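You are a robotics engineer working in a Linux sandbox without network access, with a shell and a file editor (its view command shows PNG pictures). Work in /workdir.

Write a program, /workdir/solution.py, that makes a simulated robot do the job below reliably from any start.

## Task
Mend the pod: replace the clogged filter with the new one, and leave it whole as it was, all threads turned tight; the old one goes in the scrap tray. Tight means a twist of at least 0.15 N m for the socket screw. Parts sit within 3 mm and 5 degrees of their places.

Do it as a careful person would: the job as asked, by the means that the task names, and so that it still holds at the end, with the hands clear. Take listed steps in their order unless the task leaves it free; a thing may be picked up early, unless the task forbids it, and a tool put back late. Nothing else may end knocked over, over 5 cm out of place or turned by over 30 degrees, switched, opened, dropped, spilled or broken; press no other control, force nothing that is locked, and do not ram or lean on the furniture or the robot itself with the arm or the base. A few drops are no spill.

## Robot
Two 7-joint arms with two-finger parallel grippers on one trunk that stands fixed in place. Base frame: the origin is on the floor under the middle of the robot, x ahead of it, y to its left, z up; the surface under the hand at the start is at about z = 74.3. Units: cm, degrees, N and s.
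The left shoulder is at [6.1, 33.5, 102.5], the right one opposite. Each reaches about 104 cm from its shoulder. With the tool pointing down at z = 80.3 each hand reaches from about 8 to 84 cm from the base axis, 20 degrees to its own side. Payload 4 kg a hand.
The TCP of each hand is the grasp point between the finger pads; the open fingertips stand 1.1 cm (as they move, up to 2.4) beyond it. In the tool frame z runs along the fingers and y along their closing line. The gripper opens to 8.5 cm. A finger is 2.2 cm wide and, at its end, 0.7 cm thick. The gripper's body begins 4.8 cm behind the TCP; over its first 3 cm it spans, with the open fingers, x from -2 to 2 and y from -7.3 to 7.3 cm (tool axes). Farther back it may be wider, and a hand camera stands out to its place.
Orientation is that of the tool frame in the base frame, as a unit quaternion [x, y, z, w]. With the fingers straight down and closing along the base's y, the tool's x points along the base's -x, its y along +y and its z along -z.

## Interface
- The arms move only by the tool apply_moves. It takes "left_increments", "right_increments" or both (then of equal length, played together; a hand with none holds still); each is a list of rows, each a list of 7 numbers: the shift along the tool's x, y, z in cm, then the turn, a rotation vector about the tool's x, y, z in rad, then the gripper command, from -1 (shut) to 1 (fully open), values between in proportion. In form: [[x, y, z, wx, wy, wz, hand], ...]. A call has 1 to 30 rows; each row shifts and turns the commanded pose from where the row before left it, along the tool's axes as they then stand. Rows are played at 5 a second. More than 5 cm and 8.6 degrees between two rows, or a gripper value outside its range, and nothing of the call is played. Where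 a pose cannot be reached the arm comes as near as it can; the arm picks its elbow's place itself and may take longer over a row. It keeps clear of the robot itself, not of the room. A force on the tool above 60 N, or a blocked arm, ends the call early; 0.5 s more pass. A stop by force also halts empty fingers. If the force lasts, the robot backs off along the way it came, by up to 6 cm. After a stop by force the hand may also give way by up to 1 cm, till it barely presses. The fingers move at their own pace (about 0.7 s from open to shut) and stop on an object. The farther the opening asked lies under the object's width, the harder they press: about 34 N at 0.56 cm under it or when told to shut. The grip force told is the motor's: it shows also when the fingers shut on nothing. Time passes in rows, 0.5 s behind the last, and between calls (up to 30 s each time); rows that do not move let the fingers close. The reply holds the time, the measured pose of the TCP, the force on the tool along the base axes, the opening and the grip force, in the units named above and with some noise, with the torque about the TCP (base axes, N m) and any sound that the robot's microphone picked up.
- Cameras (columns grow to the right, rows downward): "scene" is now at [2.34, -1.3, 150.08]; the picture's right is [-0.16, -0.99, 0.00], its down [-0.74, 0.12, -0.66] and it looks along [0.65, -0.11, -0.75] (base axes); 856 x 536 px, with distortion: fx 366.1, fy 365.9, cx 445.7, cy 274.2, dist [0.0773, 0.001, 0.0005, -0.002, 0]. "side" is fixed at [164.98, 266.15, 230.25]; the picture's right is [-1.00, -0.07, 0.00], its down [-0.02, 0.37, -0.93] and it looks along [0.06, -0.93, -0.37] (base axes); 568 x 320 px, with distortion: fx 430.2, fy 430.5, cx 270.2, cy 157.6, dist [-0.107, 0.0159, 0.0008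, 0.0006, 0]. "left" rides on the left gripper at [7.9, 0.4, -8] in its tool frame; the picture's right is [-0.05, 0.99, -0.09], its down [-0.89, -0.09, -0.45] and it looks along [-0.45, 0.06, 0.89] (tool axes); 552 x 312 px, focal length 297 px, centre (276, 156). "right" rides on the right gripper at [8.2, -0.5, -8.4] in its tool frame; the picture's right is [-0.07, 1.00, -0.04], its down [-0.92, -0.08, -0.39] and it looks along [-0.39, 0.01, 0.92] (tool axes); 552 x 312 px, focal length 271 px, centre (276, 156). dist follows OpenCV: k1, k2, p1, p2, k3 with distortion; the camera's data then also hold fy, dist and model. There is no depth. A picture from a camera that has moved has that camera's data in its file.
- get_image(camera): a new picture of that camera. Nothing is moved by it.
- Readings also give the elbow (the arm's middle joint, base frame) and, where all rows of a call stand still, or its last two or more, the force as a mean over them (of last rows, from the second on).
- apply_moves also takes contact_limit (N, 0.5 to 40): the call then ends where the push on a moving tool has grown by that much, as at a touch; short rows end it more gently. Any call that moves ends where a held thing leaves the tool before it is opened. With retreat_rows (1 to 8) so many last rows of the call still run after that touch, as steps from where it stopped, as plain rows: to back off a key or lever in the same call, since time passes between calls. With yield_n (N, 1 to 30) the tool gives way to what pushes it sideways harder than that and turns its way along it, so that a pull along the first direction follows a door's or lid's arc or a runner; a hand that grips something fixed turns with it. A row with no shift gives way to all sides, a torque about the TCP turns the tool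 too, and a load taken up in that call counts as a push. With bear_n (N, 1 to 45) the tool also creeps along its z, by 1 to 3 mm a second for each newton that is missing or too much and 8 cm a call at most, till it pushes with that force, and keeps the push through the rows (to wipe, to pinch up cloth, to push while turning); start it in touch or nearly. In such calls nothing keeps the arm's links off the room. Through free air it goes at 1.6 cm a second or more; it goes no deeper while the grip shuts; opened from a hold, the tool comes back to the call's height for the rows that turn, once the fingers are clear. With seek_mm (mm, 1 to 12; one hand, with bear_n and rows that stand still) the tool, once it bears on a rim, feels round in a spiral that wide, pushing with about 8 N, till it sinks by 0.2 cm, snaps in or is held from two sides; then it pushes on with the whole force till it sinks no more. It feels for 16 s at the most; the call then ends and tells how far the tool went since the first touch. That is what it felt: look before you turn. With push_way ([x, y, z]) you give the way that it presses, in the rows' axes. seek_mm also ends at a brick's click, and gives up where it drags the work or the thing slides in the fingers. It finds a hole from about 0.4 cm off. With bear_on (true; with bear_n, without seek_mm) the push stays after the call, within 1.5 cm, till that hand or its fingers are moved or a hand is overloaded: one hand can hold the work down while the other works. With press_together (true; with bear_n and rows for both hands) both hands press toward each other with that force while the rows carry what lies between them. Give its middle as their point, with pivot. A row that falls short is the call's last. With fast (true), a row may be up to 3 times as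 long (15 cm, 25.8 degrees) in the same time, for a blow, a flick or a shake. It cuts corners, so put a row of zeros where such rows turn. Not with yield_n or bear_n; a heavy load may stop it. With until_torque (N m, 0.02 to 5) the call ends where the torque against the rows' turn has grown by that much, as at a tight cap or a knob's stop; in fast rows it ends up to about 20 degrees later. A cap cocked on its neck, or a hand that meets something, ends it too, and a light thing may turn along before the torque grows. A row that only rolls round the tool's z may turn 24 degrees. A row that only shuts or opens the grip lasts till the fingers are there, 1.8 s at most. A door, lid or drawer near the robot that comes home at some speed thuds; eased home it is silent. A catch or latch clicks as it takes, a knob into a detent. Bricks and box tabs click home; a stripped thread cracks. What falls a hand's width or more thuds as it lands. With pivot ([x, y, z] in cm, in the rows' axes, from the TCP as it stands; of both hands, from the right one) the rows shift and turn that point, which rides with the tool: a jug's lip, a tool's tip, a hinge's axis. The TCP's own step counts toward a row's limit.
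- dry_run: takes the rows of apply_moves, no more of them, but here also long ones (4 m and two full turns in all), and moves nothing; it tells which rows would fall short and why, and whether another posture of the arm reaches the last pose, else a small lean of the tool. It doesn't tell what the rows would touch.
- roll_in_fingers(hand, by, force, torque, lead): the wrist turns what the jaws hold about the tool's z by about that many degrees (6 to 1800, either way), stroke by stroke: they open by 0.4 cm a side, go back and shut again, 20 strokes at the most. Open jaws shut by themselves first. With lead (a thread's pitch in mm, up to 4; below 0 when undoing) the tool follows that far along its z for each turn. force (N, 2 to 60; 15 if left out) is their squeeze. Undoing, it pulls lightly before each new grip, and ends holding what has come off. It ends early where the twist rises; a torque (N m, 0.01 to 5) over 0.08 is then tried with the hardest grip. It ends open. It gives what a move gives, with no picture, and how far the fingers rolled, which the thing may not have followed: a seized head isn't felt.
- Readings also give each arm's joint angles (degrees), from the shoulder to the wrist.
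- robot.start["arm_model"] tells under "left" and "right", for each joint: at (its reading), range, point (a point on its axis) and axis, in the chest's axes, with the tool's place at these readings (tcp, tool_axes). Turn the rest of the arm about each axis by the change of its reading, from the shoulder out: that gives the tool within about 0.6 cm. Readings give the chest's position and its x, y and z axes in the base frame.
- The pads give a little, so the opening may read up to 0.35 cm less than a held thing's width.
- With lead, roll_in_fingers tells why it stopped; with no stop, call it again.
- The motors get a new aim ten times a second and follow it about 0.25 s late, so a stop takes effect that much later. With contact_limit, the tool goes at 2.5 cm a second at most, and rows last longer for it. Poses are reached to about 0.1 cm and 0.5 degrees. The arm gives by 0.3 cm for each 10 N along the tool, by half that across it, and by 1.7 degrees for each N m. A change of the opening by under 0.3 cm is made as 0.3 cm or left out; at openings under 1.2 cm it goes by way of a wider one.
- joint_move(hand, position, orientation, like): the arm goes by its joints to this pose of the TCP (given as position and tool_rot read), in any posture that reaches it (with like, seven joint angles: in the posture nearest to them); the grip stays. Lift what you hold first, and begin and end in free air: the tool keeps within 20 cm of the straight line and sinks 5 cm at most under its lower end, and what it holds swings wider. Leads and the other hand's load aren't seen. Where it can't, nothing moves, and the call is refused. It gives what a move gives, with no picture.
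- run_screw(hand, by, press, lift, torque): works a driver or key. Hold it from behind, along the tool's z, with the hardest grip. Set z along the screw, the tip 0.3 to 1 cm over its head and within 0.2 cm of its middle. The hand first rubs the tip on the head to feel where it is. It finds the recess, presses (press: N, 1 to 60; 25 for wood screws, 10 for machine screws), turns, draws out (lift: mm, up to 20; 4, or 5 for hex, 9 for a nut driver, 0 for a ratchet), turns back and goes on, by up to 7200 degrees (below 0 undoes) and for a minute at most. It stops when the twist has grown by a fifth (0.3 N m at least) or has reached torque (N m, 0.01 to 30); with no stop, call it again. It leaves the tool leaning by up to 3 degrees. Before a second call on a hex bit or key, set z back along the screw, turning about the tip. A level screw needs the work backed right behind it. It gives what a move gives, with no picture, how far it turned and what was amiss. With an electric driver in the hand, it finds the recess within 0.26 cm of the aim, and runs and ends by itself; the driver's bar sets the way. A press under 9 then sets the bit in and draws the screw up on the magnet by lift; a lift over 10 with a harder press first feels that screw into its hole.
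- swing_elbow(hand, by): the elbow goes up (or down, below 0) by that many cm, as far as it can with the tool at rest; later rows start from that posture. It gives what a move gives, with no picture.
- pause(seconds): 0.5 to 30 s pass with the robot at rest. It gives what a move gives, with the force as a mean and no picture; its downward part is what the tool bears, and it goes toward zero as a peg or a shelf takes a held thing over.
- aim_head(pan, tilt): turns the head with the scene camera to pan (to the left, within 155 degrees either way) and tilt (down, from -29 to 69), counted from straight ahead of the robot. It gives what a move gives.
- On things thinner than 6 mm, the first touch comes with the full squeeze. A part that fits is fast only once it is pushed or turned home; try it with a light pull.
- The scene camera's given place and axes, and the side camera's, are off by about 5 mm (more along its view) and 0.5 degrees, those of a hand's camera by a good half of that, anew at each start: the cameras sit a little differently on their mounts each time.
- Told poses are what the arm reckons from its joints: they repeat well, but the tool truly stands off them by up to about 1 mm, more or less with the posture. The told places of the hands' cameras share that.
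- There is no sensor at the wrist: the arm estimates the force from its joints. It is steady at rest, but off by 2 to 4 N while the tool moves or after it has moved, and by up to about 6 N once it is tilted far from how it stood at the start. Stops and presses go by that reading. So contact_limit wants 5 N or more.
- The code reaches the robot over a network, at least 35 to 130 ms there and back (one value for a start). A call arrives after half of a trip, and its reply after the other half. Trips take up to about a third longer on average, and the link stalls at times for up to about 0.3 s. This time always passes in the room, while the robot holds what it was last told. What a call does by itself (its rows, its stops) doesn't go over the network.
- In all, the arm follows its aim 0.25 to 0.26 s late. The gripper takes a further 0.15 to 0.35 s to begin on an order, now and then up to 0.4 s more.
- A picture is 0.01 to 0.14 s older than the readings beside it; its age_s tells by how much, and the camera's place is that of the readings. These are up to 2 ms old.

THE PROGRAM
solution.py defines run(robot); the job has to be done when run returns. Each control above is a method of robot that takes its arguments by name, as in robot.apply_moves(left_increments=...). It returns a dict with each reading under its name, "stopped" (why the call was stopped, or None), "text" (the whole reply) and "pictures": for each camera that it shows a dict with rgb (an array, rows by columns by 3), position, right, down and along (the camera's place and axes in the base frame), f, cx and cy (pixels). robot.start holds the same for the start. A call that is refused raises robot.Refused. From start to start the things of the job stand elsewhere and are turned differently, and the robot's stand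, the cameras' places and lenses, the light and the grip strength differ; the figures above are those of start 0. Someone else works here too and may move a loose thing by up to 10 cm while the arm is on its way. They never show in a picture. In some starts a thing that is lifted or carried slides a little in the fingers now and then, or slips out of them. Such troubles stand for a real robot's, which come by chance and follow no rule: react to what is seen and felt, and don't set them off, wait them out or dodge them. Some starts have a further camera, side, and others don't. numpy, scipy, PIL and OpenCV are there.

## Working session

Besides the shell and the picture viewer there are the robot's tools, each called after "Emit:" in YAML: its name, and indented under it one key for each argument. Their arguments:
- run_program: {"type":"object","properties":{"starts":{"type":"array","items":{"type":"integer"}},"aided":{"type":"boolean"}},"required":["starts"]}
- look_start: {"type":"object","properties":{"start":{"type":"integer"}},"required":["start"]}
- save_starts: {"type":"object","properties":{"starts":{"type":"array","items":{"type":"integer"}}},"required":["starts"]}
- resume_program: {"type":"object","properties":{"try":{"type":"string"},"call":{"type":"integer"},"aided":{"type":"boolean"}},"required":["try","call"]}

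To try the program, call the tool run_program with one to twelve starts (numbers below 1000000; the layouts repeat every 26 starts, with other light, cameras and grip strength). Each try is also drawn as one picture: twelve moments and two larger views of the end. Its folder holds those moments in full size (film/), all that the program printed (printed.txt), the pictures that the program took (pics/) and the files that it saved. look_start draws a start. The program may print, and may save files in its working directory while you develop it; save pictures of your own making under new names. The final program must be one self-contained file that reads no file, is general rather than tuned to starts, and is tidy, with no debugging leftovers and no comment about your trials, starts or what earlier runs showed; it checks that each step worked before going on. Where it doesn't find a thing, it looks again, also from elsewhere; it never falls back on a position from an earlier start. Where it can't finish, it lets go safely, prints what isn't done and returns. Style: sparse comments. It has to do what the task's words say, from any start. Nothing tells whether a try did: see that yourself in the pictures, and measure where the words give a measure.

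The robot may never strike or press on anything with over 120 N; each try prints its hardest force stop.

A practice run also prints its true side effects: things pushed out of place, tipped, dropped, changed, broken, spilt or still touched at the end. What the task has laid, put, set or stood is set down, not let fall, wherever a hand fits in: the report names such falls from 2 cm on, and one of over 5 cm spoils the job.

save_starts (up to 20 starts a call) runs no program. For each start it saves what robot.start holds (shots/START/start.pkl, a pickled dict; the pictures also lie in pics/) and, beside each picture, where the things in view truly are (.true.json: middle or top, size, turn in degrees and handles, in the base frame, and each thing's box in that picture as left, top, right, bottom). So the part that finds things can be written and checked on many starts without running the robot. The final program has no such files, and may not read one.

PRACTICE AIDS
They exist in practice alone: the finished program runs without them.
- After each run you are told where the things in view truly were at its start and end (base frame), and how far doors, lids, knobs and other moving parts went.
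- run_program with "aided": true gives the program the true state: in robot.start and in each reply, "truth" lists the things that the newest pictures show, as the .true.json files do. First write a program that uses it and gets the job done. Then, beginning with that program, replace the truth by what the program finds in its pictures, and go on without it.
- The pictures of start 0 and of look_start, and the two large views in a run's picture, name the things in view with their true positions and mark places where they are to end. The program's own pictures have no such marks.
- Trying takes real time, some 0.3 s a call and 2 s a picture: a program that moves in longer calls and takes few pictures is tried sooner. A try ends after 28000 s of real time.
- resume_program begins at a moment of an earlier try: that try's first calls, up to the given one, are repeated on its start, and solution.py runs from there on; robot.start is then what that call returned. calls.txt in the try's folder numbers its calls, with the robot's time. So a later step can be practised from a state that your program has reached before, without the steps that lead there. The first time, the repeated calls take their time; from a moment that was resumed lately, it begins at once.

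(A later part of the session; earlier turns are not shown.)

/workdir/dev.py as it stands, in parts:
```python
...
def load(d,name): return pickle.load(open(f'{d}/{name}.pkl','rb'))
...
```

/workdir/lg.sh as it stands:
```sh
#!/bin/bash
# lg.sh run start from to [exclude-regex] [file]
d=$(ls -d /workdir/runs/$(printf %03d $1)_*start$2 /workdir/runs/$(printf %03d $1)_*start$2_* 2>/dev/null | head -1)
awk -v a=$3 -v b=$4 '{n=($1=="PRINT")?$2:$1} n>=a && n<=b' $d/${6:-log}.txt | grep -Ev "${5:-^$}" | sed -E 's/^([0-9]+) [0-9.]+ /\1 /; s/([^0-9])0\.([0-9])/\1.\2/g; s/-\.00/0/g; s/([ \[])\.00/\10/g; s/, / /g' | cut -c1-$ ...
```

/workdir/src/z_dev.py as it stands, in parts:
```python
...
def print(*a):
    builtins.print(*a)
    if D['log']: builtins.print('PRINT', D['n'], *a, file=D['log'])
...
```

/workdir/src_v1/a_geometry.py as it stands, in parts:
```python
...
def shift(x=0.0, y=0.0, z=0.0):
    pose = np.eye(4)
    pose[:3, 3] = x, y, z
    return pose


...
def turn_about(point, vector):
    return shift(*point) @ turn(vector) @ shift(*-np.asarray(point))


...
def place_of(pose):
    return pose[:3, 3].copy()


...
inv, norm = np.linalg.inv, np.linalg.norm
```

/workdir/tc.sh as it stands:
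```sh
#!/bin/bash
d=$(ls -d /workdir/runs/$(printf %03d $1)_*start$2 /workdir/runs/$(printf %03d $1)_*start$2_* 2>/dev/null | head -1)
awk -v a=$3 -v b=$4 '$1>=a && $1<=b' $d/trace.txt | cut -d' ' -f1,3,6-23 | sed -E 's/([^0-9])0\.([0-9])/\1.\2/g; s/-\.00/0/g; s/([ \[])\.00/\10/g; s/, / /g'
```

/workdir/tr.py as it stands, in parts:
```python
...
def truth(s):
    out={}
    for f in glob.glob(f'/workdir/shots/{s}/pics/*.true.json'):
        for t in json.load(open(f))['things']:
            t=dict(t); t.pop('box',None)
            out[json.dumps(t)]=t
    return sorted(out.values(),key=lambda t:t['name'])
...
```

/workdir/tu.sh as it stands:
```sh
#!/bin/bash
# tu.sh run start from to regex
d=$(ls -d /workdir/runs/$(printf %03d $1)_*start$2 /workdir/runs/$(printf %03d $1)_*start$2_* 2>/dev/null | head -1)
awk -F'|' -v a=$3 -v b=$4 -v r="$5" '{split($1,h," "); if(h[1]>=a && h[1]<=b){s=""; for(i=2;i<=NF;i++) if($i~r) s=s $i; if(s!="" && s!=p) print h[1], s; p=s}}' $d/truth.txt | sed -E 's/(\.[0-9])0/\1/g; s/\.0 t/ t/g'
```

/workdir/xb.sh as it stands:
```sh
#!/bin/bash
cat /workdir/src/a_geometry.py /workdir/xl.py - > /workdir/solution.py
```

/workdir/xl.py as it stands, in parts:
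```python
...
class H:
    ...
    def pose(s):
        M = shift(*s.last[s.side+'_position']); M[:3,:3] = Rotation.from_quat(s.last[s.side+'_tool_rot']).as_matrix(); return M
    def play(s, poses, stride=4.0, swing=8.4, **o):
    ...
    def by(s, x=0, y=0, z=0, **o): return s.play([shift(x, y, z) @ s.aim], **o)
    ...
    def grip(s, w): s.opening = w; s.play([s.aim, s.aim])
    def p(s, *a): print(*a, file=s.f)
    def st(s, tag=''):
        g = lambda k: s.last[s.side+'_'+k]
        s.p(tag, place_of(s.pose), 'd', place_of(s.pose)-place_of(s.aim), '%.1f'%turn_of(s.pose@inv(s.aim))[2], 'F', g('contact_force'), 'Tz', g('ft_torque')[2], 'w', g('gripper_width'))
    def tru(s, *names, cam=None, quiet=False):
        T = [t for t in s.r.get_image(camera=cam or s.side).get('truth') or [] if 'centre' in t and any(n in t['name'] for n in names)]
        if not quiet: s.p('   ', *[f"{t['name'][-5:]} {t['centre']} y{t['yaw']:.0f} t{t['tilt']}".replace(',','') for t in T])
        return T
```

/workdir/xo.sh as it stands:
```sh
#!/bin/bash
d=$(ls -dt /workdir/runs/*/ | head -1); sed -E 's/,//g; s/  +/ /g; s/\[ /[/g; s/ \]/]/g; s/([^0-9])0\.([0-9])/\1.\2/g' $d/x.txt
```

```bash
cd /workdir && ./xb.sh <<'EOF'

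def run(robot):
    h=H(robot,'right',opening=4.65)
    h.aim=shift(.03,-.01,-.05)@h.aim
    top=h.aim
    S=lambda: [t['centre']+[round(t['yaw']),t['tilt']] for t in h.tru('screw','plate',cam='scene',quiet=True)]
    for dx,dy in ((0,0),(.1,.1),(-.1,-.1),(.1,-.1),(-.1,.1),(.15,0),(-.15,0),(0,.15),(0,-.15),(.15,.15),(-.15,-.15)):
        h.play([shift(dx,dy,-.05)@top]); a=S(); p=place_of(h.pose)-place_of(top)
        h.grip(6.8); b=S(); h.p(p,a[1:],'->',b)
        if len(b)<3 or max(norm(np.array(s[:3])-r) for s,r in zip(b[1:],([68.9,3,81.1],[67.9,-9.6,81.1])))>.35: return
        h.play([shift(0,0,b[0][2]-81.7-.9)@top]); h.grip(4.65)
        for z in (0,.3,.6,1,1.5):
            h.play([shift(0,0,z)@top],stride=.2)
            if h.pose[2,3]>top[2,3]-.1: break
EOF
```

```text
(no output)
```

Emit:
resume_program:
  try: "018_start9"
  call: 541
  aided: true

```text
start 9: the program ran to its end; ended at 917 s after 52 calls; force stops 0; side effects: the hand isn't clear of pod plate; picture: runs/024_start9/film.png
truly, at the start (base frame, cm): new filter middle [75.4, 12.7, 75.4], turned 131.0 degrees; suction plate middle [68.4, -3.3, 81.7], turned -95.0 degrees; socket screw middle [68.9, 3.0, 80.6], turned -95.0 degrees; socket screw middle [67.9, -9.6, 80.6], turned -95.0 degrees; scrap tray top [68.3, -26.5, 74.3], turned -69.0 degrees; tee handle hex key middle [70.4, 27.2, 80.2], turned -95.0 degrees; scrap tray middle [68.3, -26.5, 75.3], turned -69.0 degrees
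truly, at the end (base frame, cm): touch valve middle [68.5, -3.3, 82.3], turned -92.0 degrees; suction plate middle [68.4, -3.3, 81.7], turned -95.0 degrees; socket screw middle [69.4, 2.6, 81.3], turned 41.0 degrees; socket screw middle [67.9, -9.6, 81.1], turned -169.0 degrees; clogged filter middle [68.4, -26.4, 75.8], turned -68.0 degrees; scrap tray top [68.3, -26.5, 74.3], turned -69.0 degrees; scrap tray middle [68.3, -26.5, 75.3], turned -69.0 degrees; vacuum pod leaflet middle [93.9, -17.9, 87.8], turned -94.0 degrees; tee handle hex key middle [70.5, 27.0, 80.2], turned -95.0 degrees
```

```bash
cd /workdir && ./xo.sh
```

```text
[-.06 -.02 -.03] [[68.9 3.1 81.5 -11 0] [67.8 -9.5 81.5 128 0]] -> [[68.5 -3.3 81.7 -95 0] [68.9 3.0 81.1 -16 0] [67.9 -9.6 81.1 142 0]]
[.06 .1 -.01] [[69.0 3.1 81.5 -16 0] [68.0 -9.4 81.5 142 0]] -> [[68.4 -3.3 81.7 -95 0] [68.9 3.0 81.1 -16 0] [67.9 -9.6 81.1 142 0]]
[-.12 -.12 .02] [[68.8 2.9 81.5 -16 0] [67.8 -9.7 81.5 141 0]] -> [[68.4 -3.3 81.7 -95 0] [68.9 3.0 81.1 -25 0] [67.9 -9.6 81.1 139 0]]
[.11 -.15 .02] [[69.0 2.9 81.5 -26 0] [68.0 -9.6 81.5 139 0]] -> [[68.4 -3.3 81.7 -95 0] [69.1 3.2 81.1 -10 30] [67.9 -9.6 81.1 139 0]]
[-.15 .09 -.04] [[68.8 3.0 81.4 -3 0] [67.8 -9.5 81.4 139 0]] -> [[68.4 -3.3 81.7 -95 0] [68.9 3.0 81.1 10 0] [67.9 -9.6 81.1 142 0]]
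[.1 .01 -.02] [[69.1 3.0 81.5 10 0] [68.0 -9.5 81.5 142 0]] -> [[68.4 -3.3 81.7 -95 0] [68.9 3.0 81.1 19 0] [67.9 -9.6 81.1 145 0]]
[-.18 .03 .01] [[68.8 3.0 81.5 19 0] [67.8 -9.5 81.4 145 0]] -> [[68.4 -3.3 81.7 -95 0] [69.4 2.6 81.3 41 57] [67.9 -9.6 81.1 -169 0]]
```

```bash
cd /workdir && ls runs/018_start9 | grep -v '^s[0-9]'; cat runs/018_start9/printed.txt | tail -5; cat > so.py <<'EOF'
import re,sys,glob,numpy as np
np.set_printoptions(precision=2,suppress=True)
for d in sorted(glob.glob('runs/01[78]_*')):
    rows=[]
    for l in open(d+'/truth.txt'):
        P=re.findall(r'sucpla \[(.*?)\] y(\S+)',l); S=re.findall(r'socscr \[(.*?)\] y\S+ t(\S+)',l)
        if P and len(S)==2:
            rows.append((int(l.split()[0]),np.array(P[0][0].split(),float),float(P[0][1]),sorted([np.r_[np.array(s[0].split(),float),float(s[1])] for s in S],key=lambda s:-s[1])))
    p0,y0,s0=rows[0][1:]
    away=[i for i,r in enumerate(rows) if np.linalg.norm(r[1]-p0)>2]
    if not away: continue
    print(d[5:],end=' ')
    for i in (away[0]-1,away[0],away[-1],away[-1]+1):
        if i<len(rows):
            n,p,y,s=rows[i]; print(n,*[' '.join('%d'%round(10*v) for v in ((a[:3]-p)-(b[:3]-p0))[:2])+(' t%d'%a[3] if a[3] else '') for a,b in zip(s,s0)],sep=' / ',end='  | ')
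    print()
EOF
python3 so.py
```

```text
calls.txt
film
film.png
log.txt
pics
printed.txt
solution.py
trace.txt
truth.txt
Trying again: the key does not meet the pod.
Trying again: the key does not meet the pod.
Trying again: the key does not meet the pod.
Stopped: the key does not meet the pod. Not done: tighten the screws and put the key back.
t 1143.1 calls 776 cpu 17Traceback (most recent call last):
  File "/workdir/so.py", line 5, in <module>
    for l in open(d+'/truth.txt'):
             ~~~~^^^^^^^^^^^^^^^^
FileNotFoundError: [Errno 2] No such file or directory: 'runs/017_start2/truth.txt'
```

```bash
cd /workdir && sed -i 's/01\[78\]_/018_/' so.py && python3 so.py; ls runs; ls runs/017_start2 | grep -v '^s[0-9]'
```

```text
018_start12 345 / -1 -1 / -2 0  | 348 / 0 -1 / -1 0  | 448 / 1 0 / -1 0  | 463 / 0 0 / 0 0  | 
018_start14 219 / 0 -1 / 0 0  | 222 / 0 -1 / -1 0  | 318 / 0 -2 / -1 -1  | 333 / 0 0 / 0 0  | 
018_start2 199 / 0 0 / 0 0  | 202 / 0 -1 / -1 0  | 308 / 0 1 / 0 1  | 323 / 0 0 / 0 0  | 
018_start6 176 / -1 0 / -1 1  | 179 / 0 0 / -2 0  | 300 / -1 1 / -1 1  | 315 / -1 0 / -1 0  | 
018_start9 432 / 0 0 / 0 1  | 435 / -1 1 / 0 1  | 533 / 0 1 / 0 1  | 548 / 5 -3 t57 / -14 -99 t89  | 
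003_start0
004_start1
005_start1
006_start1
007_start1
008_start1
009_start1
010_start1
011_start1
012_start1
013_start1
014_start10
015_start1
015_start10
016_start0
016_start11
016_start12
016_start13
016_start14
016_start15
016_start2
016_start3
016_start4
016_start5
016_start7
016_start9
017_start2
017_start4
017_start6
018_start0
018_start10
018_start12
018_start14
018_start2
018_start4
018_start6
018_start9
019_start9
020_start9
021_start9
022_start9
023_start9
024_start9
calls.txt
film
film.png
log.txt
pics
printed.txt
solution.py
trace.txt
```

```bash
cd /workdir && ./lg.sh 18 9 500 535 | grep -E 'plan|pod'; ./lg.sh 18 9 0 30 | grep -E ' pod '; ./xb.sh <<'EOF'

def run(robot):
    h=H(robot,'right',opening=4.65)
    h.aim=shift(.03,-.01,-.05)@h.aim
    top=h.aim
    S=lambda: min([t['centre']+[round(t['yaw']),t['tilt']] for t in h.tru('screw',quiet=True)]+[[0,99]],key=lambda s:s[1])
    h.play([shift(0,0,-.05)@top]); h.tru('screw','plate',cam='scene')
    h.grip(6.8); h.tru('screw','plate',cam='scene'); h.by(z=6)
    h.p(top)
    g=top.copy(); g[:3,3]=np.array([67.88,-9.58,81.75])-1.85*top[:3,2]
    h.opening=3; h.play([shift(z=6)@g,shift(z=2)@g]); h.play([g],stride=.5); h.st(); h.grip(.75); h.st(); h.p(S())
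    for dx,dy in ((0,0),(.1,0),(.2,0),(-.2,0),(0,.2),(0,-.2),(.3,0),(0,-.3),(.2,.2)):
        h.play([shift(z=1)@g],stride=.3); h.st('lift'); h.play([shift(z=2)@g],stride=.5); h.play([shift(dx,dy,1.5)@g]); h.p('OFF',dx,dy,S())
        for z in (.5,.15,0,-.3):
            h.play([shift(dx,dy,z)@g],stride=.3); h.p('  ',z,place_of(h.pose)-place_of(g),h.last['right_contact_force'],S())
        h.play([shift(dx,dy,0)@g]); h.grip(3); s=S(); h.p('  rel',s)
        if norm(np.array(s[:3])-[67.9,-9.6,81.1])>.4: return
        h.play([g]); h.grip(.75)
EOF
```

```text
502 plan touch valve left 1.54 [12.00 -24.80] [12.00 -37.94] [68.38 -3.26 80.86]
521 plan suction plate right 1.89 [0 55.10] [0 59.63] [68.38 -3.26 79.96]
4 spot pod [.61 .62] ERR [-1.76 1.18 .45] yaw -4.3/-5.0 tilt .0/0 #1
10 pod [68.38 -3.26 73.76 0 0 -4.90] [.91 .81 .85] ERR [-.02 .04 -.09] yaw -4.9/-5.0 tilt .0/0 #2
15 pod [68.44 -3.31 73.77 0 0 -4.82] [.95] ERR [.04 -.01 -.08] yaw -4.8/-5.0 tilt .0/0 #6
```

Emit:
resume_program:
  try: "018_start9"
  call: 541
  aided: true

```text
start 9: the program ran to its end; ended at 926 s after 75 calls; force stops 0; side effects: pod screw2 is still touched; picture: runs/025_start9/film.png
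truly, at the start (base frame, cm): new filter middle [75.4, 12.7, 75.4], turned 131.0 degrees; suction plate middle [68.4, -3.3, 81.7], turned -95.0 degrees; socket screw middle [68.9, 3.0, 80.6], turned -95.0 degrees; socket screw middle [67.9, -9.6, 80.6], turned -95.0 degrees; scrap tray top [68.3, -26.5, 74.3], turned -69.0 degrees; tee handle hex key middle [70.4, 27.2, 80.2], turned -95.0 degrees; scrap tray middle [68.3, -26.5, 75.3], turned -69.0 degrees
truly, at the end (base frame, cm): touch valve middle [68.5, -3.4, 82.3], turned -94.0 degrees; suction plate middle [68.4, -3.3, 81.7], turned -95.0 degrees; socket screw middle [68.9, 3.0, 81.1], turned -16.0 degrees; socket screw middle [68.2, -9.5, 81.7], turned 119.0 degrees; clogged filter middle [68.4, -26.4, 75.8], turned -68.0 degrees; scrap tray top [68.3, -26.5, 74.3], turned -69.0 degrees; scrap tray middle [68.3, -26.5, 75.3], turned -69.0 degrees; vacuum pod leaflet middle [93.9, -17.9, 87.8], turned -94.0 degrees; tee handle hex key middle [70.5, 27.0, 80.2], turned -95.0 degrees
```

```bash
cd /workdir && ./xo.sh
```

```text
 plate [68.3 -3.3 82.6] y-95 t0 screw [68.9 3.1 81.5] y-11 t0 screw [67.8 -9.5 81.5] y128 t0
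 plate [68.5 -3.3 81.7] y-95 t0 screw [68.9 3.0 81.1] y-16 t0 screw [67.9 -9.6 81.1] y142 t0
[[.09 1. 0. 68.4]
 [1. -.09 0. -3.24]
 [0. 0. -1. 83.56]
 [0. 0. 0. 1.]]
 [67.89 -9.61 83.69] d [.01 -.03 .09] .2 F [.6 .5 .8] Tz .22 w 3.03
 [67.9 -9.6 83.69] d [.02 -.02 .09] .2 F [1.1 .6 .5] Tz .21 w 1.33
[67.9 -9.6 81.1 142 0]
lift [67.92 -9.57 84.7] d [.04 .01 .1] .2 F [-.4 .6 -.3] Tz .17 w 1.33
OFF 0 0 [67.9 -9.6 82.6 142 0]
 .5 [0. -.05 .5] [1.2 -.1 .2] [67.9 -9.6 81.6 142 0]
 .15 [.03 -.03 .06] [1.2 .9 .9] [67.9 -9.6 81.1 142 0]
 0 [.03 -.03 .06] [.2 .6 2.3] [67.9 -9.6 81.1 142 0]
 -.3 [.03 -.03 .06] [-1.4 .0 6.9] [67.9 -9.6 81.1 142 0]
 rel [67.9 -9.6 81.1 142 0]
lift [67.83 -9.57 84.65] d [-.05 .01 .05] .2 F [1.0 .5 .0] Tz .06 w 1.33
OFF .1 0 [68.0 -9.6 82.6 142 0]
 .5 [.08 -.02 .49] [-.8 .7 1.4] [68.0 -9.6 81.6 142 0]
 .15 [.03 .02 .08] [-.8 1.0 -.7] [67.9 -9.6 81.1 141 0]
 0 [.07 .03 .1] [-.1 .5 .5] [67.9 -9.6 81.2 131 0]
 -.3 [.07 .03 .07] [-.4 1.1 4.5] [67.9 -9.6 81.1 131 0]
 rel [67.9 -9.6 81.1 131 0]
lift [67.86 -9.61 84.6] d [-.02 -.03 0.] .2 F [.0 1.3 -1.2] Tz .03 w 1.29
OFF .2 0 [68.1 -9.6 82.6 131 0]
 .5 [.15 -.04 .47] [.6 1.5 2.1] [68.0 -9.6 81.6 131 0]
 .15 [.03 .02 .02] [-2.2 -.3 .8] [67.9 -9.6 81.1 127 0]
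 0 [.03 .02 .02] [-3.7 -.8 3.0] [67.9 -9.6 81.1 127 0]
 -.3 [.03 .02 .02] [-5.1 -1.5 7.1] [67.9 -9.6 81.1 127 0]
 rel [67.9 -9.6 81.1 127 0]
lift [67.87 -9.6 84.61] d [-.01 -.02 .01] .2 F [.1 1.7 -1.0] Tz .13 w 1.29
OFF -.2 0 [67.7 -9.5 82.6 126 0]
 .5 [-.22 .03 .8] [.3 .6 5.9] [67.7 -9.5 81.9 126 0]
 .15 [-.21 .03 .79] [-1.5 -.3 11.2] [67.7 -9.5 81.9 126 0]
 0 [-.19 .03 .79] [-1.8 -.6 12.4] [67.7 -9.5 81.9 126 1]
 -.3 [-.12 .03 .76] [-1.4 .4 15.6] [67.8 -9.5 81.9 126 2]
 rel [68.2 -9.5 81.7 119 33]
```

```bash
cd /workdir && for s in 0 2 4 6 9 10 12 14; do echo -n "$s: "; awk '$3=="peck"{n++} $3=="stroke"||$3=="wind"{printf "%d ", n; n=0} $3=="eased"{printf "E "} $3=="SLID"{printf "s"} $1=="PRINT"{printf "[%d!] ",n;n=0} $3=="STEP"&&($4=="undo"||$4=="tighten"){printf "| %s ",$4} $3=="taken"&&$4<2.35&&$5>30{printf "(%dN) ",$5}' runs/018_start$s/log.txt; echo; done; W=140 ./lg.sh 18 9 30 112 'reply|gauge' | cut -d' ' -f2- | head -50
```

```text
0: | undo (33N) 2 1 2 1 s9 s23 s16 1 1 [2!] s[0!] [0!] [0!] [0!] [0!] [0!] [0!] 
2: | undo (95N) 1 1 1 s3 1 s4 1 1 s1 1 1 1 1 1 s3 2 (41N) [0!] (37N) | tighten (96N) E s3 1 ss[0!] s(95N) 3 1 1 1 1 s3 ssE E 8 6 [0!] s(94N) 2 1 1 1 2 1 E [1!] [0!] 
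4: | undo (33N) 1 s3 ss11 [0!] [0!] [0!] [0!] [0!] [0!] [0!] [0!] 
6: | undo (63N) 1 1 1 1 1 1 1 6 2 1 1 1 1 1 1 1 (39N) s[0!] (38N) | tighten (64N) 2 9 2 1 9 E E sss[3!] ss[0!] [0!] 
9: | undo (40N) 1 1 2 2 1 3 1 1 1 1 3 1 1 12 1 3 2 ss1 1 1 3 1 1 1 1 1 1 1 1 1 1 1 1 1 1 1 1 1 3 1 1 1 2 3 2 2 1 2 1 1 1 s| tighten (39N) [0!] (39N) s[0!] s(39N) [0!] (40N) [0!] (39N) [0!] (40N) [0!] [0!] [0!] 
10: | undo (40N) ssss28 s21 sss19 1 1 1 1 1 1 1 1 1 1 s[2!] sss[0!] [0!] 
12: | undo (82N) [48!] (81N) 2 1 1 2 1 1 1 1 1 1 (47N) (47N) | tighten (81N) E s[1!] (81N) s[2!] (81N) [0!] (81N) ss[2!] (81N) [0!] (81N) [0!] [0!] [0!] 
14: | undo (96N) 1 1 1 1 1 1 1 s12 ss1 1 1 1 1 1 1 5 (46N) (55N) | tighten (97N) 2 1 24 2 6 1 1 E E s5 12 ss[0!] (96N) 1 1 1 1 1 9 E ss[1!] [0!] 
taken 2.20 40.10 ERR [-.01 .06 -.14] yaw -4.6/-5.0 tilt .1/0 #13
approach 260 380 0 -.01 ERR [1.10 -.03 -1.53] yaw -100.2/260.0 tilt .2/0
peck 0 66 .48 [0 0] [-.01 .02]
stroke .45 -.01 [-.80 -.20 2.60] [-.42 .20 .18]
peck 0 16.00 .49 [0 0] [-.01 .01]
stroke .42 .01 [0 -1.10 2.70] [-.29 .07 .08]
peck 0 16.00 0 [0 0] [.10 .03]
peck 1 16.00 .47 [-.04 .04] [0 -.03]
stroke .44 .05 [1.20 .20 2.60] [-.44 -.10 .01]
peck 0 16.00 -.01 [0 0] [.10 0]
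peck 1 16.00 .52 [-.04 .04] [.04 -.05]
stroke .44 .09 [1.10 -.30 2.20] [-.14 -.12 .04]
peck 0 16.00 .49 [0 0] [.05 -.07]
stroke .43 .13 [3.20 -.70 1.40] [-.27 -.04 .02]
peck 0 16.00 -.02 [0 0] [.04 -.01]
peck 1 16.00 -.01 [-.04 .04] [.04 -.01]
approach 260 380 .17 .20 ERR [1.12 -.19 -1.43] yaw -99.8/260.0 tilt .2/1
peck 2 16.00 .49 [.01 -.08] [.05 -.04]
stroke .45 .20 [2.50 .20 3.60] [-.33 -.16 .06]
peck 0 16.00 .48 [0 0] [.04 -.06]
stroke .43 .24 [2.50 1.10 4.40] [-.08 -.08 .10]
peck 0 16.00 .46 [0 0] [.05 -.04]
stroke .44 .28 [2.70 2.00 3.60] [-.25 -.18 .04]
peck 0 16.00 .47 [0 0] [.02 -.08]
stroke .43 .32 [3.00 1.10 3.00] [-.31 -.26 .06]
peck 0 16.00 .48 [0 0] [.07 -.10]
stroke .44 .36 [3.90 1.90 2.60] [-.19 -.16 .09]
peck 0 16.00 .01 [0 0] [.08 .04]
peck 1 16.00 -.02 [-.04 .04] [.14 .05]
approach 260 380 .39 .39 ERR [1.11 -.15 -1.47] yaw -100.2/260.0 tilt .4/1
peck 2 16.00 .49 [.01 -.08] [-.01 -.07]
stroke .44 .39 [2.80 -.40 2.00] [.28 -.42 .15]
```

```bash
cd /workdir && W=130 ./lg.sh 18 2 325 400 'gauge' | head -42; ./tu.sh 18 2 320 420 socscr
```

```text
325 follow hex key .75 [0 0 0 .16 -.10 .03] ERR [-.06 .01 -.15] yaw 14.4/14.0 tilt .2/0 #61
328 follow hex key .77 [0 0 0 -.12 .01 -.06] ERR [-.06 .03 -.15] yaw 14.3/14.0 tilt .2/0 #62
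331 taken 2.20 96.00 ERR [-.06 .01 -.15] yaw 14.5/14.0 tilt .2/0 #63
338 approach 470 230 .47 .49 ERR [1.28 .28 -1.52] yaw 110.0/110.0 tilt .1/0
340 reply seat [stopped in row 8 (left hand): the torque grew by the amount asked; the commanded pose is now the measured one]
340 peck 0 66 .45 [0 0] [0 0]
343 eased -1.27 -4.35 [-.35 -4.21]
346 SLID [.41 .48 .49 .50 .50 .50] [0 .34 0] ERR [.04 .06 -.34] yaw -129.4/232.0 tilt .1/0 #65
346 hold ERR [.07 .07 -.44] yaw -129.4/232.0 tilt .1/0
353 approach 230 470 .49 .50 ERR [1.30 .46 -1.79] yaw -129.9/231.0 tilt .1/0
359 approach 230 470 .50 .48 ERR [1.27 .39 -1.48] yaw -129.9/231.0 tilt .2/0
361 peck 0 66 .09 [0 0] [.04 .07]
364 peck 1 66 .48 [-.04 .04] [0 .01]
365 stroke .47 .48 [-.10 -3.30 -.60] [-.10 -.10 .07]
368 peck 0 16.00 .50 [0 0] [-.02 .01]
369 stroke .50 .50 [1.20 -3.40 -1.00] [-.15 .14 .02]
372 SLID [.58 .56 .62 .62 .56 .59] [0 -.32 0] ERR [.01 -.06 -.04] yaw 110.0/110.0 tilt .3/0 #68
372 hold ERR [.01 -.10 .20] yaw 110.0/110.0 tilt .3/0
374 SLID [.46 .50 .53 .63 .63 .54] [.13 -.12 -.52] ERR [-.03 .01 .06] yaw 110.0/110.0 tilt .3/0 #69
374 hold ERR [-.04 -.02 .29] yaw 110.0/110.0 tilt .4/0
380 approach 470 230 .50 .50 ERR [1.09 .24 -.95] yaw 109.8/110.0 tilt .1/0
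PRINT 380 Trying again: a screw did not run down tight.
383 SLID [.67 .67 .70 .70 .65 .70] [0 .15 0] ERR [-.05 .05 -.11] yaw 14.8/15.0 tilt .3/0 #71
383 hold ERR [-.09 .05 -.31] yaw 14.8/15.0 tilt .3/0
397 put hex key [-.03 -.03 -.14]
323  socscr [66.4 22.5 81.9] y21 t0  socscr [69.6 10.3 81.9] y11 t0 
346  socscr [66.4 22.5 81.9] y62 t0  socscr [69.6 10.3 81.9] y11 t0 
372  socscr [66.4 22.5 81.9] y-100 t0  socscr [69.6 10.3 81.9] y11 t0 
```

```bash
cd /workdir && W=130 ./lg.sh 18 10 28 75 'gauge' | head -24; ./tc.sh 18 10 36 66 | cut -c1-110
```

```text
29 follow hex key .84 [0 0 0 .03 .13 .02] ERR [-.04 -.01 -.02] yaw -8.6/-8.0 tilt .3/0 #12
32 taken 2.20 40.60 ERR [.06 -.03 -.02] yaw -8.6/-9.0 tilt .1/1 #13
39 approach 270 390 0 0 ERR [1.17 -.12 -1.32] yaw -90.0/270.0 tilt .4/0
41 peck 0 66 .11 [0 0] [-.02 -.02]
44 peck 1 66 .10 [-.04 .04] [-.01 -.02]
47 SLID [.68 .69 .73 .73 .73 .65] [-.13 .28 0] ERR [.01 .27 .14] yaw -89.9/-90.0 tilt .0/2 #15
47 hold ERR [.07 .28 .08] yaw -89.9/-90.0 tilt .1/2
53 approach 270 390 0 .01 ERR [1.05 -.03 -1.20] yaw -89.8/-90.0 tilt .2/2
55 peck 2 66 .03 [.01 -.08] [.01 .03]
58 peck 3 66 .10 [.06 .08] [-.19 .06]
61 peck 4 66 -.02 [-.12 -.02] [0 -.03]
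64 peck 5 66 -.02 [.11 -.07] [.06 -.01]
67 peck 6 66 -.02 [-.04 .14] [-.03 -.08]
70 peck 7 66 -.06 [-.07 -.14] [.13 .04]
73 peck 8 66 -.03 [.16 .06] [-.17 -.01]
36 feel [69.88 -2.42 91.85] d [-.02 .04 .35] [-.12 .10 .06] F [1.7 .5 3.4] .01 w 2.16 40.9
37 move [69.84 -2.48 93.32] d [-.06 -.02 -.03] [-.12 .10 .06] F [2.3 .7 -.1] .02 w 2.16 40.3
38 feel [71.06 -2.61 92.65] d [-.01 .02 .35] [-.20 -.33 -.01] F [-.5 2.6 5.4] .12 w 2.16 40.7
39 move [71.03 -2.67 93.35] d [-.04 -.04 0] [-.12 -.41 0] F [2.1 -.9 -.4] -.07 w 2.16 40.7
40 move [71.46 -2.70 93.87] d [-.04 -.01 .02] [.04 .13 .07] F [1.1 -.1 .3] -.05 w 2.16 40.6
41 seat [71.25 -2.84 92.54] d [-.02 -.02 .44] [-.18 -.02 -.22] F [-1.2 -.8 6.9] -.1 w 2.16 40.7
42 draw_out [71.40 -2.73 93.84] d [.12 .08 -.01] [.18 .15 -.04] F [1.2 1.3 -.3] -.22 w 2.16 40.2
43 move [71.56 -2.57 93.87] d [.11 .08 .02] [-.20 -.01 -.23] F [-.3 .6 -.4] .11 w 2.16 41.3
44 seat [71.21 -2.80 92.55] d [-.01 -.02 .45] [-.44 -.19 .20] F [.0 -1.9 4.7] .0 w 2.16 40.2
45 draw_out [71.33 -2.77 93.85] d [.05 .04 0] [.26 -.22 .24] F [1.0 -.3 -.1] -.24 w 2.16 40.9
46 move [69.96 -2.40 94.66] d [.06 .06 .01] [.15 .02 .08] F [2.2 1.1 -.3] -.03 w 2.2 41.1
48 move [69.98 -2.39 94.93] d [.09 .07 -.03] [.21 .11 .14] F [.6 .9 .7] .01 w 2.2 39.8
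50 feel [69.94 -2.48 92.24] d [.05 -.02 .43] [.13 .03 .16] F [-1.1 -.5 3.2] .24 w 2.2 40.8
51 move [69.87 -2.48 93.71] d [-.02 -.02 .05] [-.03 -.23 -.28] F [.5 1.5 -.7] .08 w 2.2 40.9
52 feel [71.03 -2.67 93.05] d [-.03 -.04 .36] [.05 -.05 .18] F [-.5 1.0 5.9] .17 w 2.2 41.2
53 move [71.03 -2.70 93.76] d [-.03 -.07 .02] [.13 -.13 .19] F [1.2 -.2 -.1] .01 w 2.2 40.9
54 move [71.49 -2.79 94.19] d [-.01 -.02 -.06] [.03 -.03 .11] F [-.1 1.4 -.2] .12 w 2.2 40.9
55 seat [71.28 -2.88 93.02] d [.01 .03 .52] [-.18 -.02 -.22] F [-.1 .6 5.6] -.09 w 2.2 40.6
56 draw_out [71.28 -2.75 94.20] d [.01 .06 -.05] [-.20 .02 -.09] F [.5 -.1 1.1] -.06 w 2.2 40.5
57 move [71.53 -2.54 94.25] d [-.02 .07 0] [-.02 .13 -.34] F [.9 .3 -1.2] .08 w 2.2 40.7
58 seat [71.14 -2.68 92.95] d [-.19 .06 .45] [-.11 .70 .23] F [-4.0 3.3 8.5] -.09 w 2.2 40.5
59 draw_out [71.29 -2.78 94.29] d [.02 .03 .04] [-.14 .01 .15] F [1.1 1.7 -1.1] -.22 w 2.2 40.9
60 move [71.40 -2.67 94.18] d [.03 .04 -.07] [.03 -.03 .11] F [.4 .9 -.4] .12 w 2.2 41.0
61 seat [71.15 -2.88 93.07] d [0 -.03 .57] [-.44 -.19 .20] F [.6 2.0 7.3] -.16 w 2.2 41.1
62 draw_out [71.27 -2.71 94.29] d [0 .10 .04] [-.04 -.14 .07] F [1.9 .7 .0] -.15 w 2.2 40.5
63 move [71.60 -2.67 94.37] d [0 .09 .12] [.03 -.26 -.18] F [-.3 .3 .1] .07 w 2.2 40.4
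64 seat [71.44 -2.91 93.07] d [.06 -.01 .57] [-.63 -.15 .05] F [-.4 1.2 6.4] -.09 w 2.2 40.6
65 draw_out [71.31 -2.68 94.28] d [.04 .13 .03] [-.01 -.03 .06] F [-.7 .6 .8] -.11 w 2.2 40.6
66 move [71.50 -2.43 94.22] d [.05 .12 -.03] [-.11 -.01 .19] F [.9 1.6 .6] .07 w 2.2 40.6
```

```bash
cd /workdir && cat runs/01[78]_start*/log.txt | awk '$3=="peck"{k=($5==66)?"66":"16"; b=int($6*33.3+100.5)-100; if(b>10)b=11; if(b<-3)b=-4; h[k" "b]++} END{for(k=16;k<=66;k+=50){printf "%d: ",k; for(b=-4;b<=11;b++) printf "%.2f:%d ", b*.03, h[k" "b]; print ""}}'; python3 - <<'EOF'
import pickle,json,glob
s=pickle.load(open('shots/1/start.pkl','rb')); print(s['arm_model']['left']['range'])
for d in sorted(glob.glob('shots/*'),key=lambda d:int(d[6:])):
    T=json.load(open(glob.glob(d+'/pics/*scene.true.json')[0])); T=T if isinstance(T,list) else T['things']
    print(d[6:],[ (t.get('centre') or t.get('middle'),t.get('yaw')) for t in T if 'plate' in t['name']][0],[t.get('yaw') for t in T if 'screw' in t['name']],end='; ')
EOF
```

```text
16: -0.12:25 -0.09:4 -0.06:3 -0.03:15 0.00:64 0.03:22 0.06:6 0.09:4 0.12:15 0.15:4 0.18:1 0.21:0 0.24:2 0.27:0 0.30:0 0.33:141 
66: -0.12:21 -0.09:9 -0.06:21 -0.03:34 0.00:38 0.03:14 0.06:4 0.09:10 0.12:10 0.15:0 0.18:0 0.21:0 0.24:1 0.27:0 0.30:0 0.33:40 
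[[-175.0, 175.0], [-126.0, 126.0], [-175.0, 175.0], [2.0, 145.0], [-175.0, 175.0], [-117.0, 117.0], [-175.0, 175.0]]
0 ([69.9, -2.7, 82.1], -100.0) [-100.0, -100.0]; 1 ([67.3, 20.3, 81.9], -82.0) [-82.0, -82.0]; 2 ([68.0, 16.4, 82.5], -75.0) [-75.0, -75.0]; 3 ([66.4, 15.2, 82.1], -82.0) [-82.0, -82.0]; 4 ([67.8, 22.1, 81.9], -83.0) [-83.0, -83.0]; 5 ([70.9, 13.7, 82.1], -80.0) [-80.0, -80.0]; 6 ([68.1, 23.9, 81.0], -87.0) [-87.0, -87.0]; 7 ([66.9, 15.1, 81.4], -80.0) [-80.0, -80.0]; 8 ([66.6, 20.6, 82.4], -88.0) [-88.0, -88.0]; 9 ([68.4, -3.3, 81.7], -95.0) [-95.0, -95.0]; 10 ([70.6, -9.2, 81.9], -98.0) [-98.0, -98.0]; 11 ([70.0, 16.6, 82.2], -84.0) [-84.0, -84.0]; 12 ([67.3, 13.7, 82.7], -83.0) [-83.0, -83.0]; 13 ([71.2, 26.5, 82.5], -76.0) [-76.0, -76.0]; 14 ([64.2, 23.2, 81.7], -81.0) [-81.0, -81.0]; 15 ([66.2, 27.3, 81.4], -83.0) [-83.0, -83.0]; 
```

```bash
cd /workdir && for d in runs/01[5678]_*; do n=$(grep -cE 'left the tool|slipped' $d/log.txt 2>/dev/null); [ "${n:-0}" != 0 ] && { echo $d; grep -E 'taken|left the tool|slipped' $d/log.txt | grep -B1 -E 'left the tool|slipped' | cut -c1-75; }; done; grep -h SLID runs/01[5678]_*/log.txt | wc -l; cat sl.py | head -30; python3 sl.py 01 2>&1 | tail -30
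```

```text
runs/017_start4
637 958.4 reply creep [stopped in row 10 (left hand): the held thing left t
PRINT 637 Trying again: the suction plate slipped out of the fingers.
runs/018_start4
30 53.3 taken 2.20 33.20 ERR [-0.02 0.00 -0.06] yaw 7.1/7.0 tilt 0.4/0 #12
111 179.4 reply move [stopped in row 7 (left hand): the held thing left the
PRINT 111 Trying again: the hex key slipped out of the fingers.
122 193.0 taken 7.60 32.80 ERR [-0.05 0.03 -0.34] yaw 107.3/-73.0 tilt 86.0
124 199.9 reply move [heard: thud, thud stopped in row 26 (left hand): the 
PRINT 124 Trying again: the hex key slipped out of the fingers.
84
import sys,glob,re
for d in sorted(glob.glob(f'/workdir/runs/{sys.argv[1]}_*')):
    out=[]; name=''
    for l in open(d+'/log.txt'):
        w=l.split()
        if len(w)<3: continue
        if w[2]=='follow': name=w[4][:3] if w[4][0].isalpha() else w[3]
        if w[2]=='taken': out.append(f'\n   {w[0]} {name}({float(w[4]):.0f}N)'); t0=float(w[1])
        if w[2]=='SLID':
            m=re.findall(r'\[([^\]]*)\]',l); x,z,t=map(float,m[1].split()); tt=re.search(r'tilt [\d.]+/(\d+)',l)
            out.append(f'{float(w[1])-t0:.0f}s:{x:.1f},{z:.2f},{t:.0f}/{tt.group(1) if tt else ""}')
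        if 'slipped' in l: out.append('OUT@'+w[1])
        if w[2]=='put': out.append(f'put{float(w[1])-t0:.0f}s')
    s=' '.join(out); s=re.sub(r'\n   \d+ (\w+)\(\d+N\) put\d+s ?',r'[\1 ok] ',s)
    print(d[-10:],s.replace('0.','.'))
```

```bash
cd /workdir && python3 sl.py 017 | cut -c1-200 | head -24; python3 sl.py 018 | cut -c1-160 | head -14; grep -A8 '^637 ' runs/017_start4/log.txt | cut -c1-160 | head -8; grep -B4 '^637 ' runs/017_start4/log.txt | cut -c1-160 | head -4; ./tu.sh 18 4 30 130 hexkey
```

```text
018_start0 
   33 key(34N) 72s:.1,-.13,0/1 158s:-.1,.28,0/1 259s:-.1,.05,0/2 388s:-.1,.18,-0/8
18_start10 
   32 key(41N) 26s:-.1,.28,0/2 84s:-.1,.12,-0/1 86s:.1,-.16,0/1 202s:-.1,-.00,0/0 345s:-.1,.20,0/3 422s:-.1,.04,3/2 424s:.1,-.10,-1/0 480s:-.1,.12,-0/5 585s:-.5
18_start12 [key ok] [key ok] [pla ok] [val ok] [fil ok] [fil ok] [val ok] [pla ok] 
   471 key(81N) 31s:-.1,.14,-1/0 put89s 
   552 key(82N) 7s:-.4,-.13,2/2 put54s [key ok] 
   637 key(82N) 51s:.0,.13,-0/1 64s:.0,-.17,-0/1 put91s [key ok] [key ok] 
18_start14 
   30 key(96N) 121s:-.1,-.08,-3/3 186s:-.0,.17,0/0 205s:.0,-.16,0/0 put369s [pla ok] [val ok] [fil ok] [fil ok] [val ok] [pla ok] 
   341 key(97N) 399s:.4,-.07,-1/1 517s:-.0,.13,-0/1 519s:-.0,-.14,-0/1 put551s 
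   754 key(97N) 206s:-.0,-.13,0/0 218s:.0,.14,0/0 put230s
018_start2 
   33 key(96N) 63s:.0,.56,0/1 106s:.0,.27,0/0 172s:.0,.63,0/0 273s:.0,.61,-0/0 put328s [pla ok] [val ok] [fil ok] [fil ok] [val ok] [pla ok] 
637 958.4 reply creep [stopped in row 10 (left hand): the held thing left the tool; the commanded pose is now the measured one]
PRINT 637 Trying again: the suction plate slipped out of the fingers.
640 963.5 spot suction plate [0] #49
643 968.6 spot suction plate [0] #50
645 972.5 spot suction plate [0] #51
647 976.0 spot suction plate [0] #52
649 979.8 spot suction plate [0] #53
651 982.6 spot suction plate [0] #54
628 945.4 plan suction plate left 0.88 [0.00 -72.64] [0.00 -82.65] [54.00 33.00 74.03]
630 949.7 follow suction plate 0.88 [-0.03 -0.04 0.00 0.00 0.00 -0.03] ERR [0.00 -0.05 -0.02] yaw 7.3/7.0 tilt 0.0/0 #46
633 952.9 follow suction plate 0.89 [0.03 0.00 0.00 0.00 0.00 -0.19] ERR [0.03 -0.05 -0.02] yaw 7.1/7.0 tilt 0.0/0 #47
636 955.6 gauge [0.82] [0.02 -0.03 -0.08 0.00 0.34 -0.00] ERR [0.01 -0.07 -0.03] yaw 6.9/7.0 tilt 0.3/0 #48
30  hexkey [63.4 52.3 80.4] y-83 t0 
33  hexkey [65.5 28.2 89.6] y150 t0 
49  hexkey [65.4 28.2 89.1] y150 t0 
51  hexkey [65.4 28.1 89.6] y150 t0 
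67  hexkey [65.4 28.0 89.5] y150 t0 
69  hexkey [65.4 28.0 90.0] y150 t0 
100  hexkey [65.5 28.0 89.4] y150 t0 
102  hexkey [65.4 28.0 89.9] y150 t0 
114  hexkey [56.7 27.2 75.2] y-163 t90 
127  hexkey [63.8 71.4 75.2] y-98 t90
129  hexkey [63.8 71.4 75.2] y-98 t90 Traceback (most recent call last):
  File "/workdir/sl.py", line 10, in <module>
    m=re.findall(r'\[([^\]]*)\]',l); x,z,t=map(float,m[1].split()); tt=re.search(r'tilt [\d.]+/(\d+)',l)
                                                     ~^^^
IndexError: list index out of range
```

```bash
cd /workdir && grep -l 'not where it should' runs/01[5678]_*/printed.txt; ./xb.sh <<'EOF'

def run(robot):
    h=H(robot,'right',opening=8.5)
    g=h.aim.copy()
    for p,yaw in (((62,-20,96),0),((63,-21,86),-60),((66,-19.5,80),0)):
        g[:3,3]=p; h.play([turn_about(p,Z*yaw)@g]); h.tru('screw')
EOF
```

```text
runs/018_start2/printed.txt
```

Emit:
resume_program:
  try: "018_start9"
  call: 547
  aided: true

```text
start 9: the program ran to its end; ended at 882 s after 6 calls; force stops 0; side effects: none; picture: runs/026_start9/film.png
truly, at the start (base frame, cm): new filter middle [75.4, 12.7, 75.4], turned 131.0 degrees; suction plate middle [68.4, -3.3, 81.7], turned -95.0 degrees; socket screw middle [68.9, 3.0, 80.6], turned -95.0 degrees; socket screw middle [67.9, -9.6, 80.6], turned -95.0 degrees; scrap tray top [68.3, -26.5, 74.3], turned -69.0 degrees; tee handle hex key middle [70.4, 27.2, 80.2], turned -95.0 degrees; scrap tray middle [68.3, -26.5, 75.3], turned -69.0 degrees
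truly, at the end (base frame, cm): suction plate middle [68.4, -3.3, 81.7], turned -95.0 degrees; socket screw middle [69.4, 2.7, 81.3], turned 19.0 degrees; socket screw middle [66.5, -19.5, 74.5], turned -85.0 degrees; clogged filter middle [68.4, -26.5, 75.8], turned -69.0 degrees; scrap tray top [68.4, -26.7, 74.3], turned -70.0 degrees; scrap tray middle [68.4, -26.7, 75.3], turned -70.0 degrees; vacuum pod leaflet middle [93.9, -17.9, 87.8], turned -94.0 degrees
```

```bash
cd /workdir && ls runs/026_start9/pics runs/025_start9/pics | head -20 | tr '\n' ' '; python3 - <<'EOF'
import glob,cv2,numpy as np
a=sorted(glob.glob('runs/026_start9/pics/*right.png'))[-3:]; b=sorted(glob.glob('runs/025_start9/pics/*right.png'))[-6]
I=[cv2.imread(f) for f in a+[b]]
cv2.imwrite('pics/a.png',np.vstack([np.hstack(I[:2]),np.hstack(I[2:])]))
EOF
```

```text
runs/025_start9/pics: 598_scene.json 598_scene.png 600_scene.json 600_scene.png 605_right.json 605_right.png 609_right.json 609_right.png 611_right.json 611_right.png 613_right.json 613_right.png 615_right.json 615_right.png 617_right.json 617_right.png 620_right.json 620_right.png 626_right.json 
```

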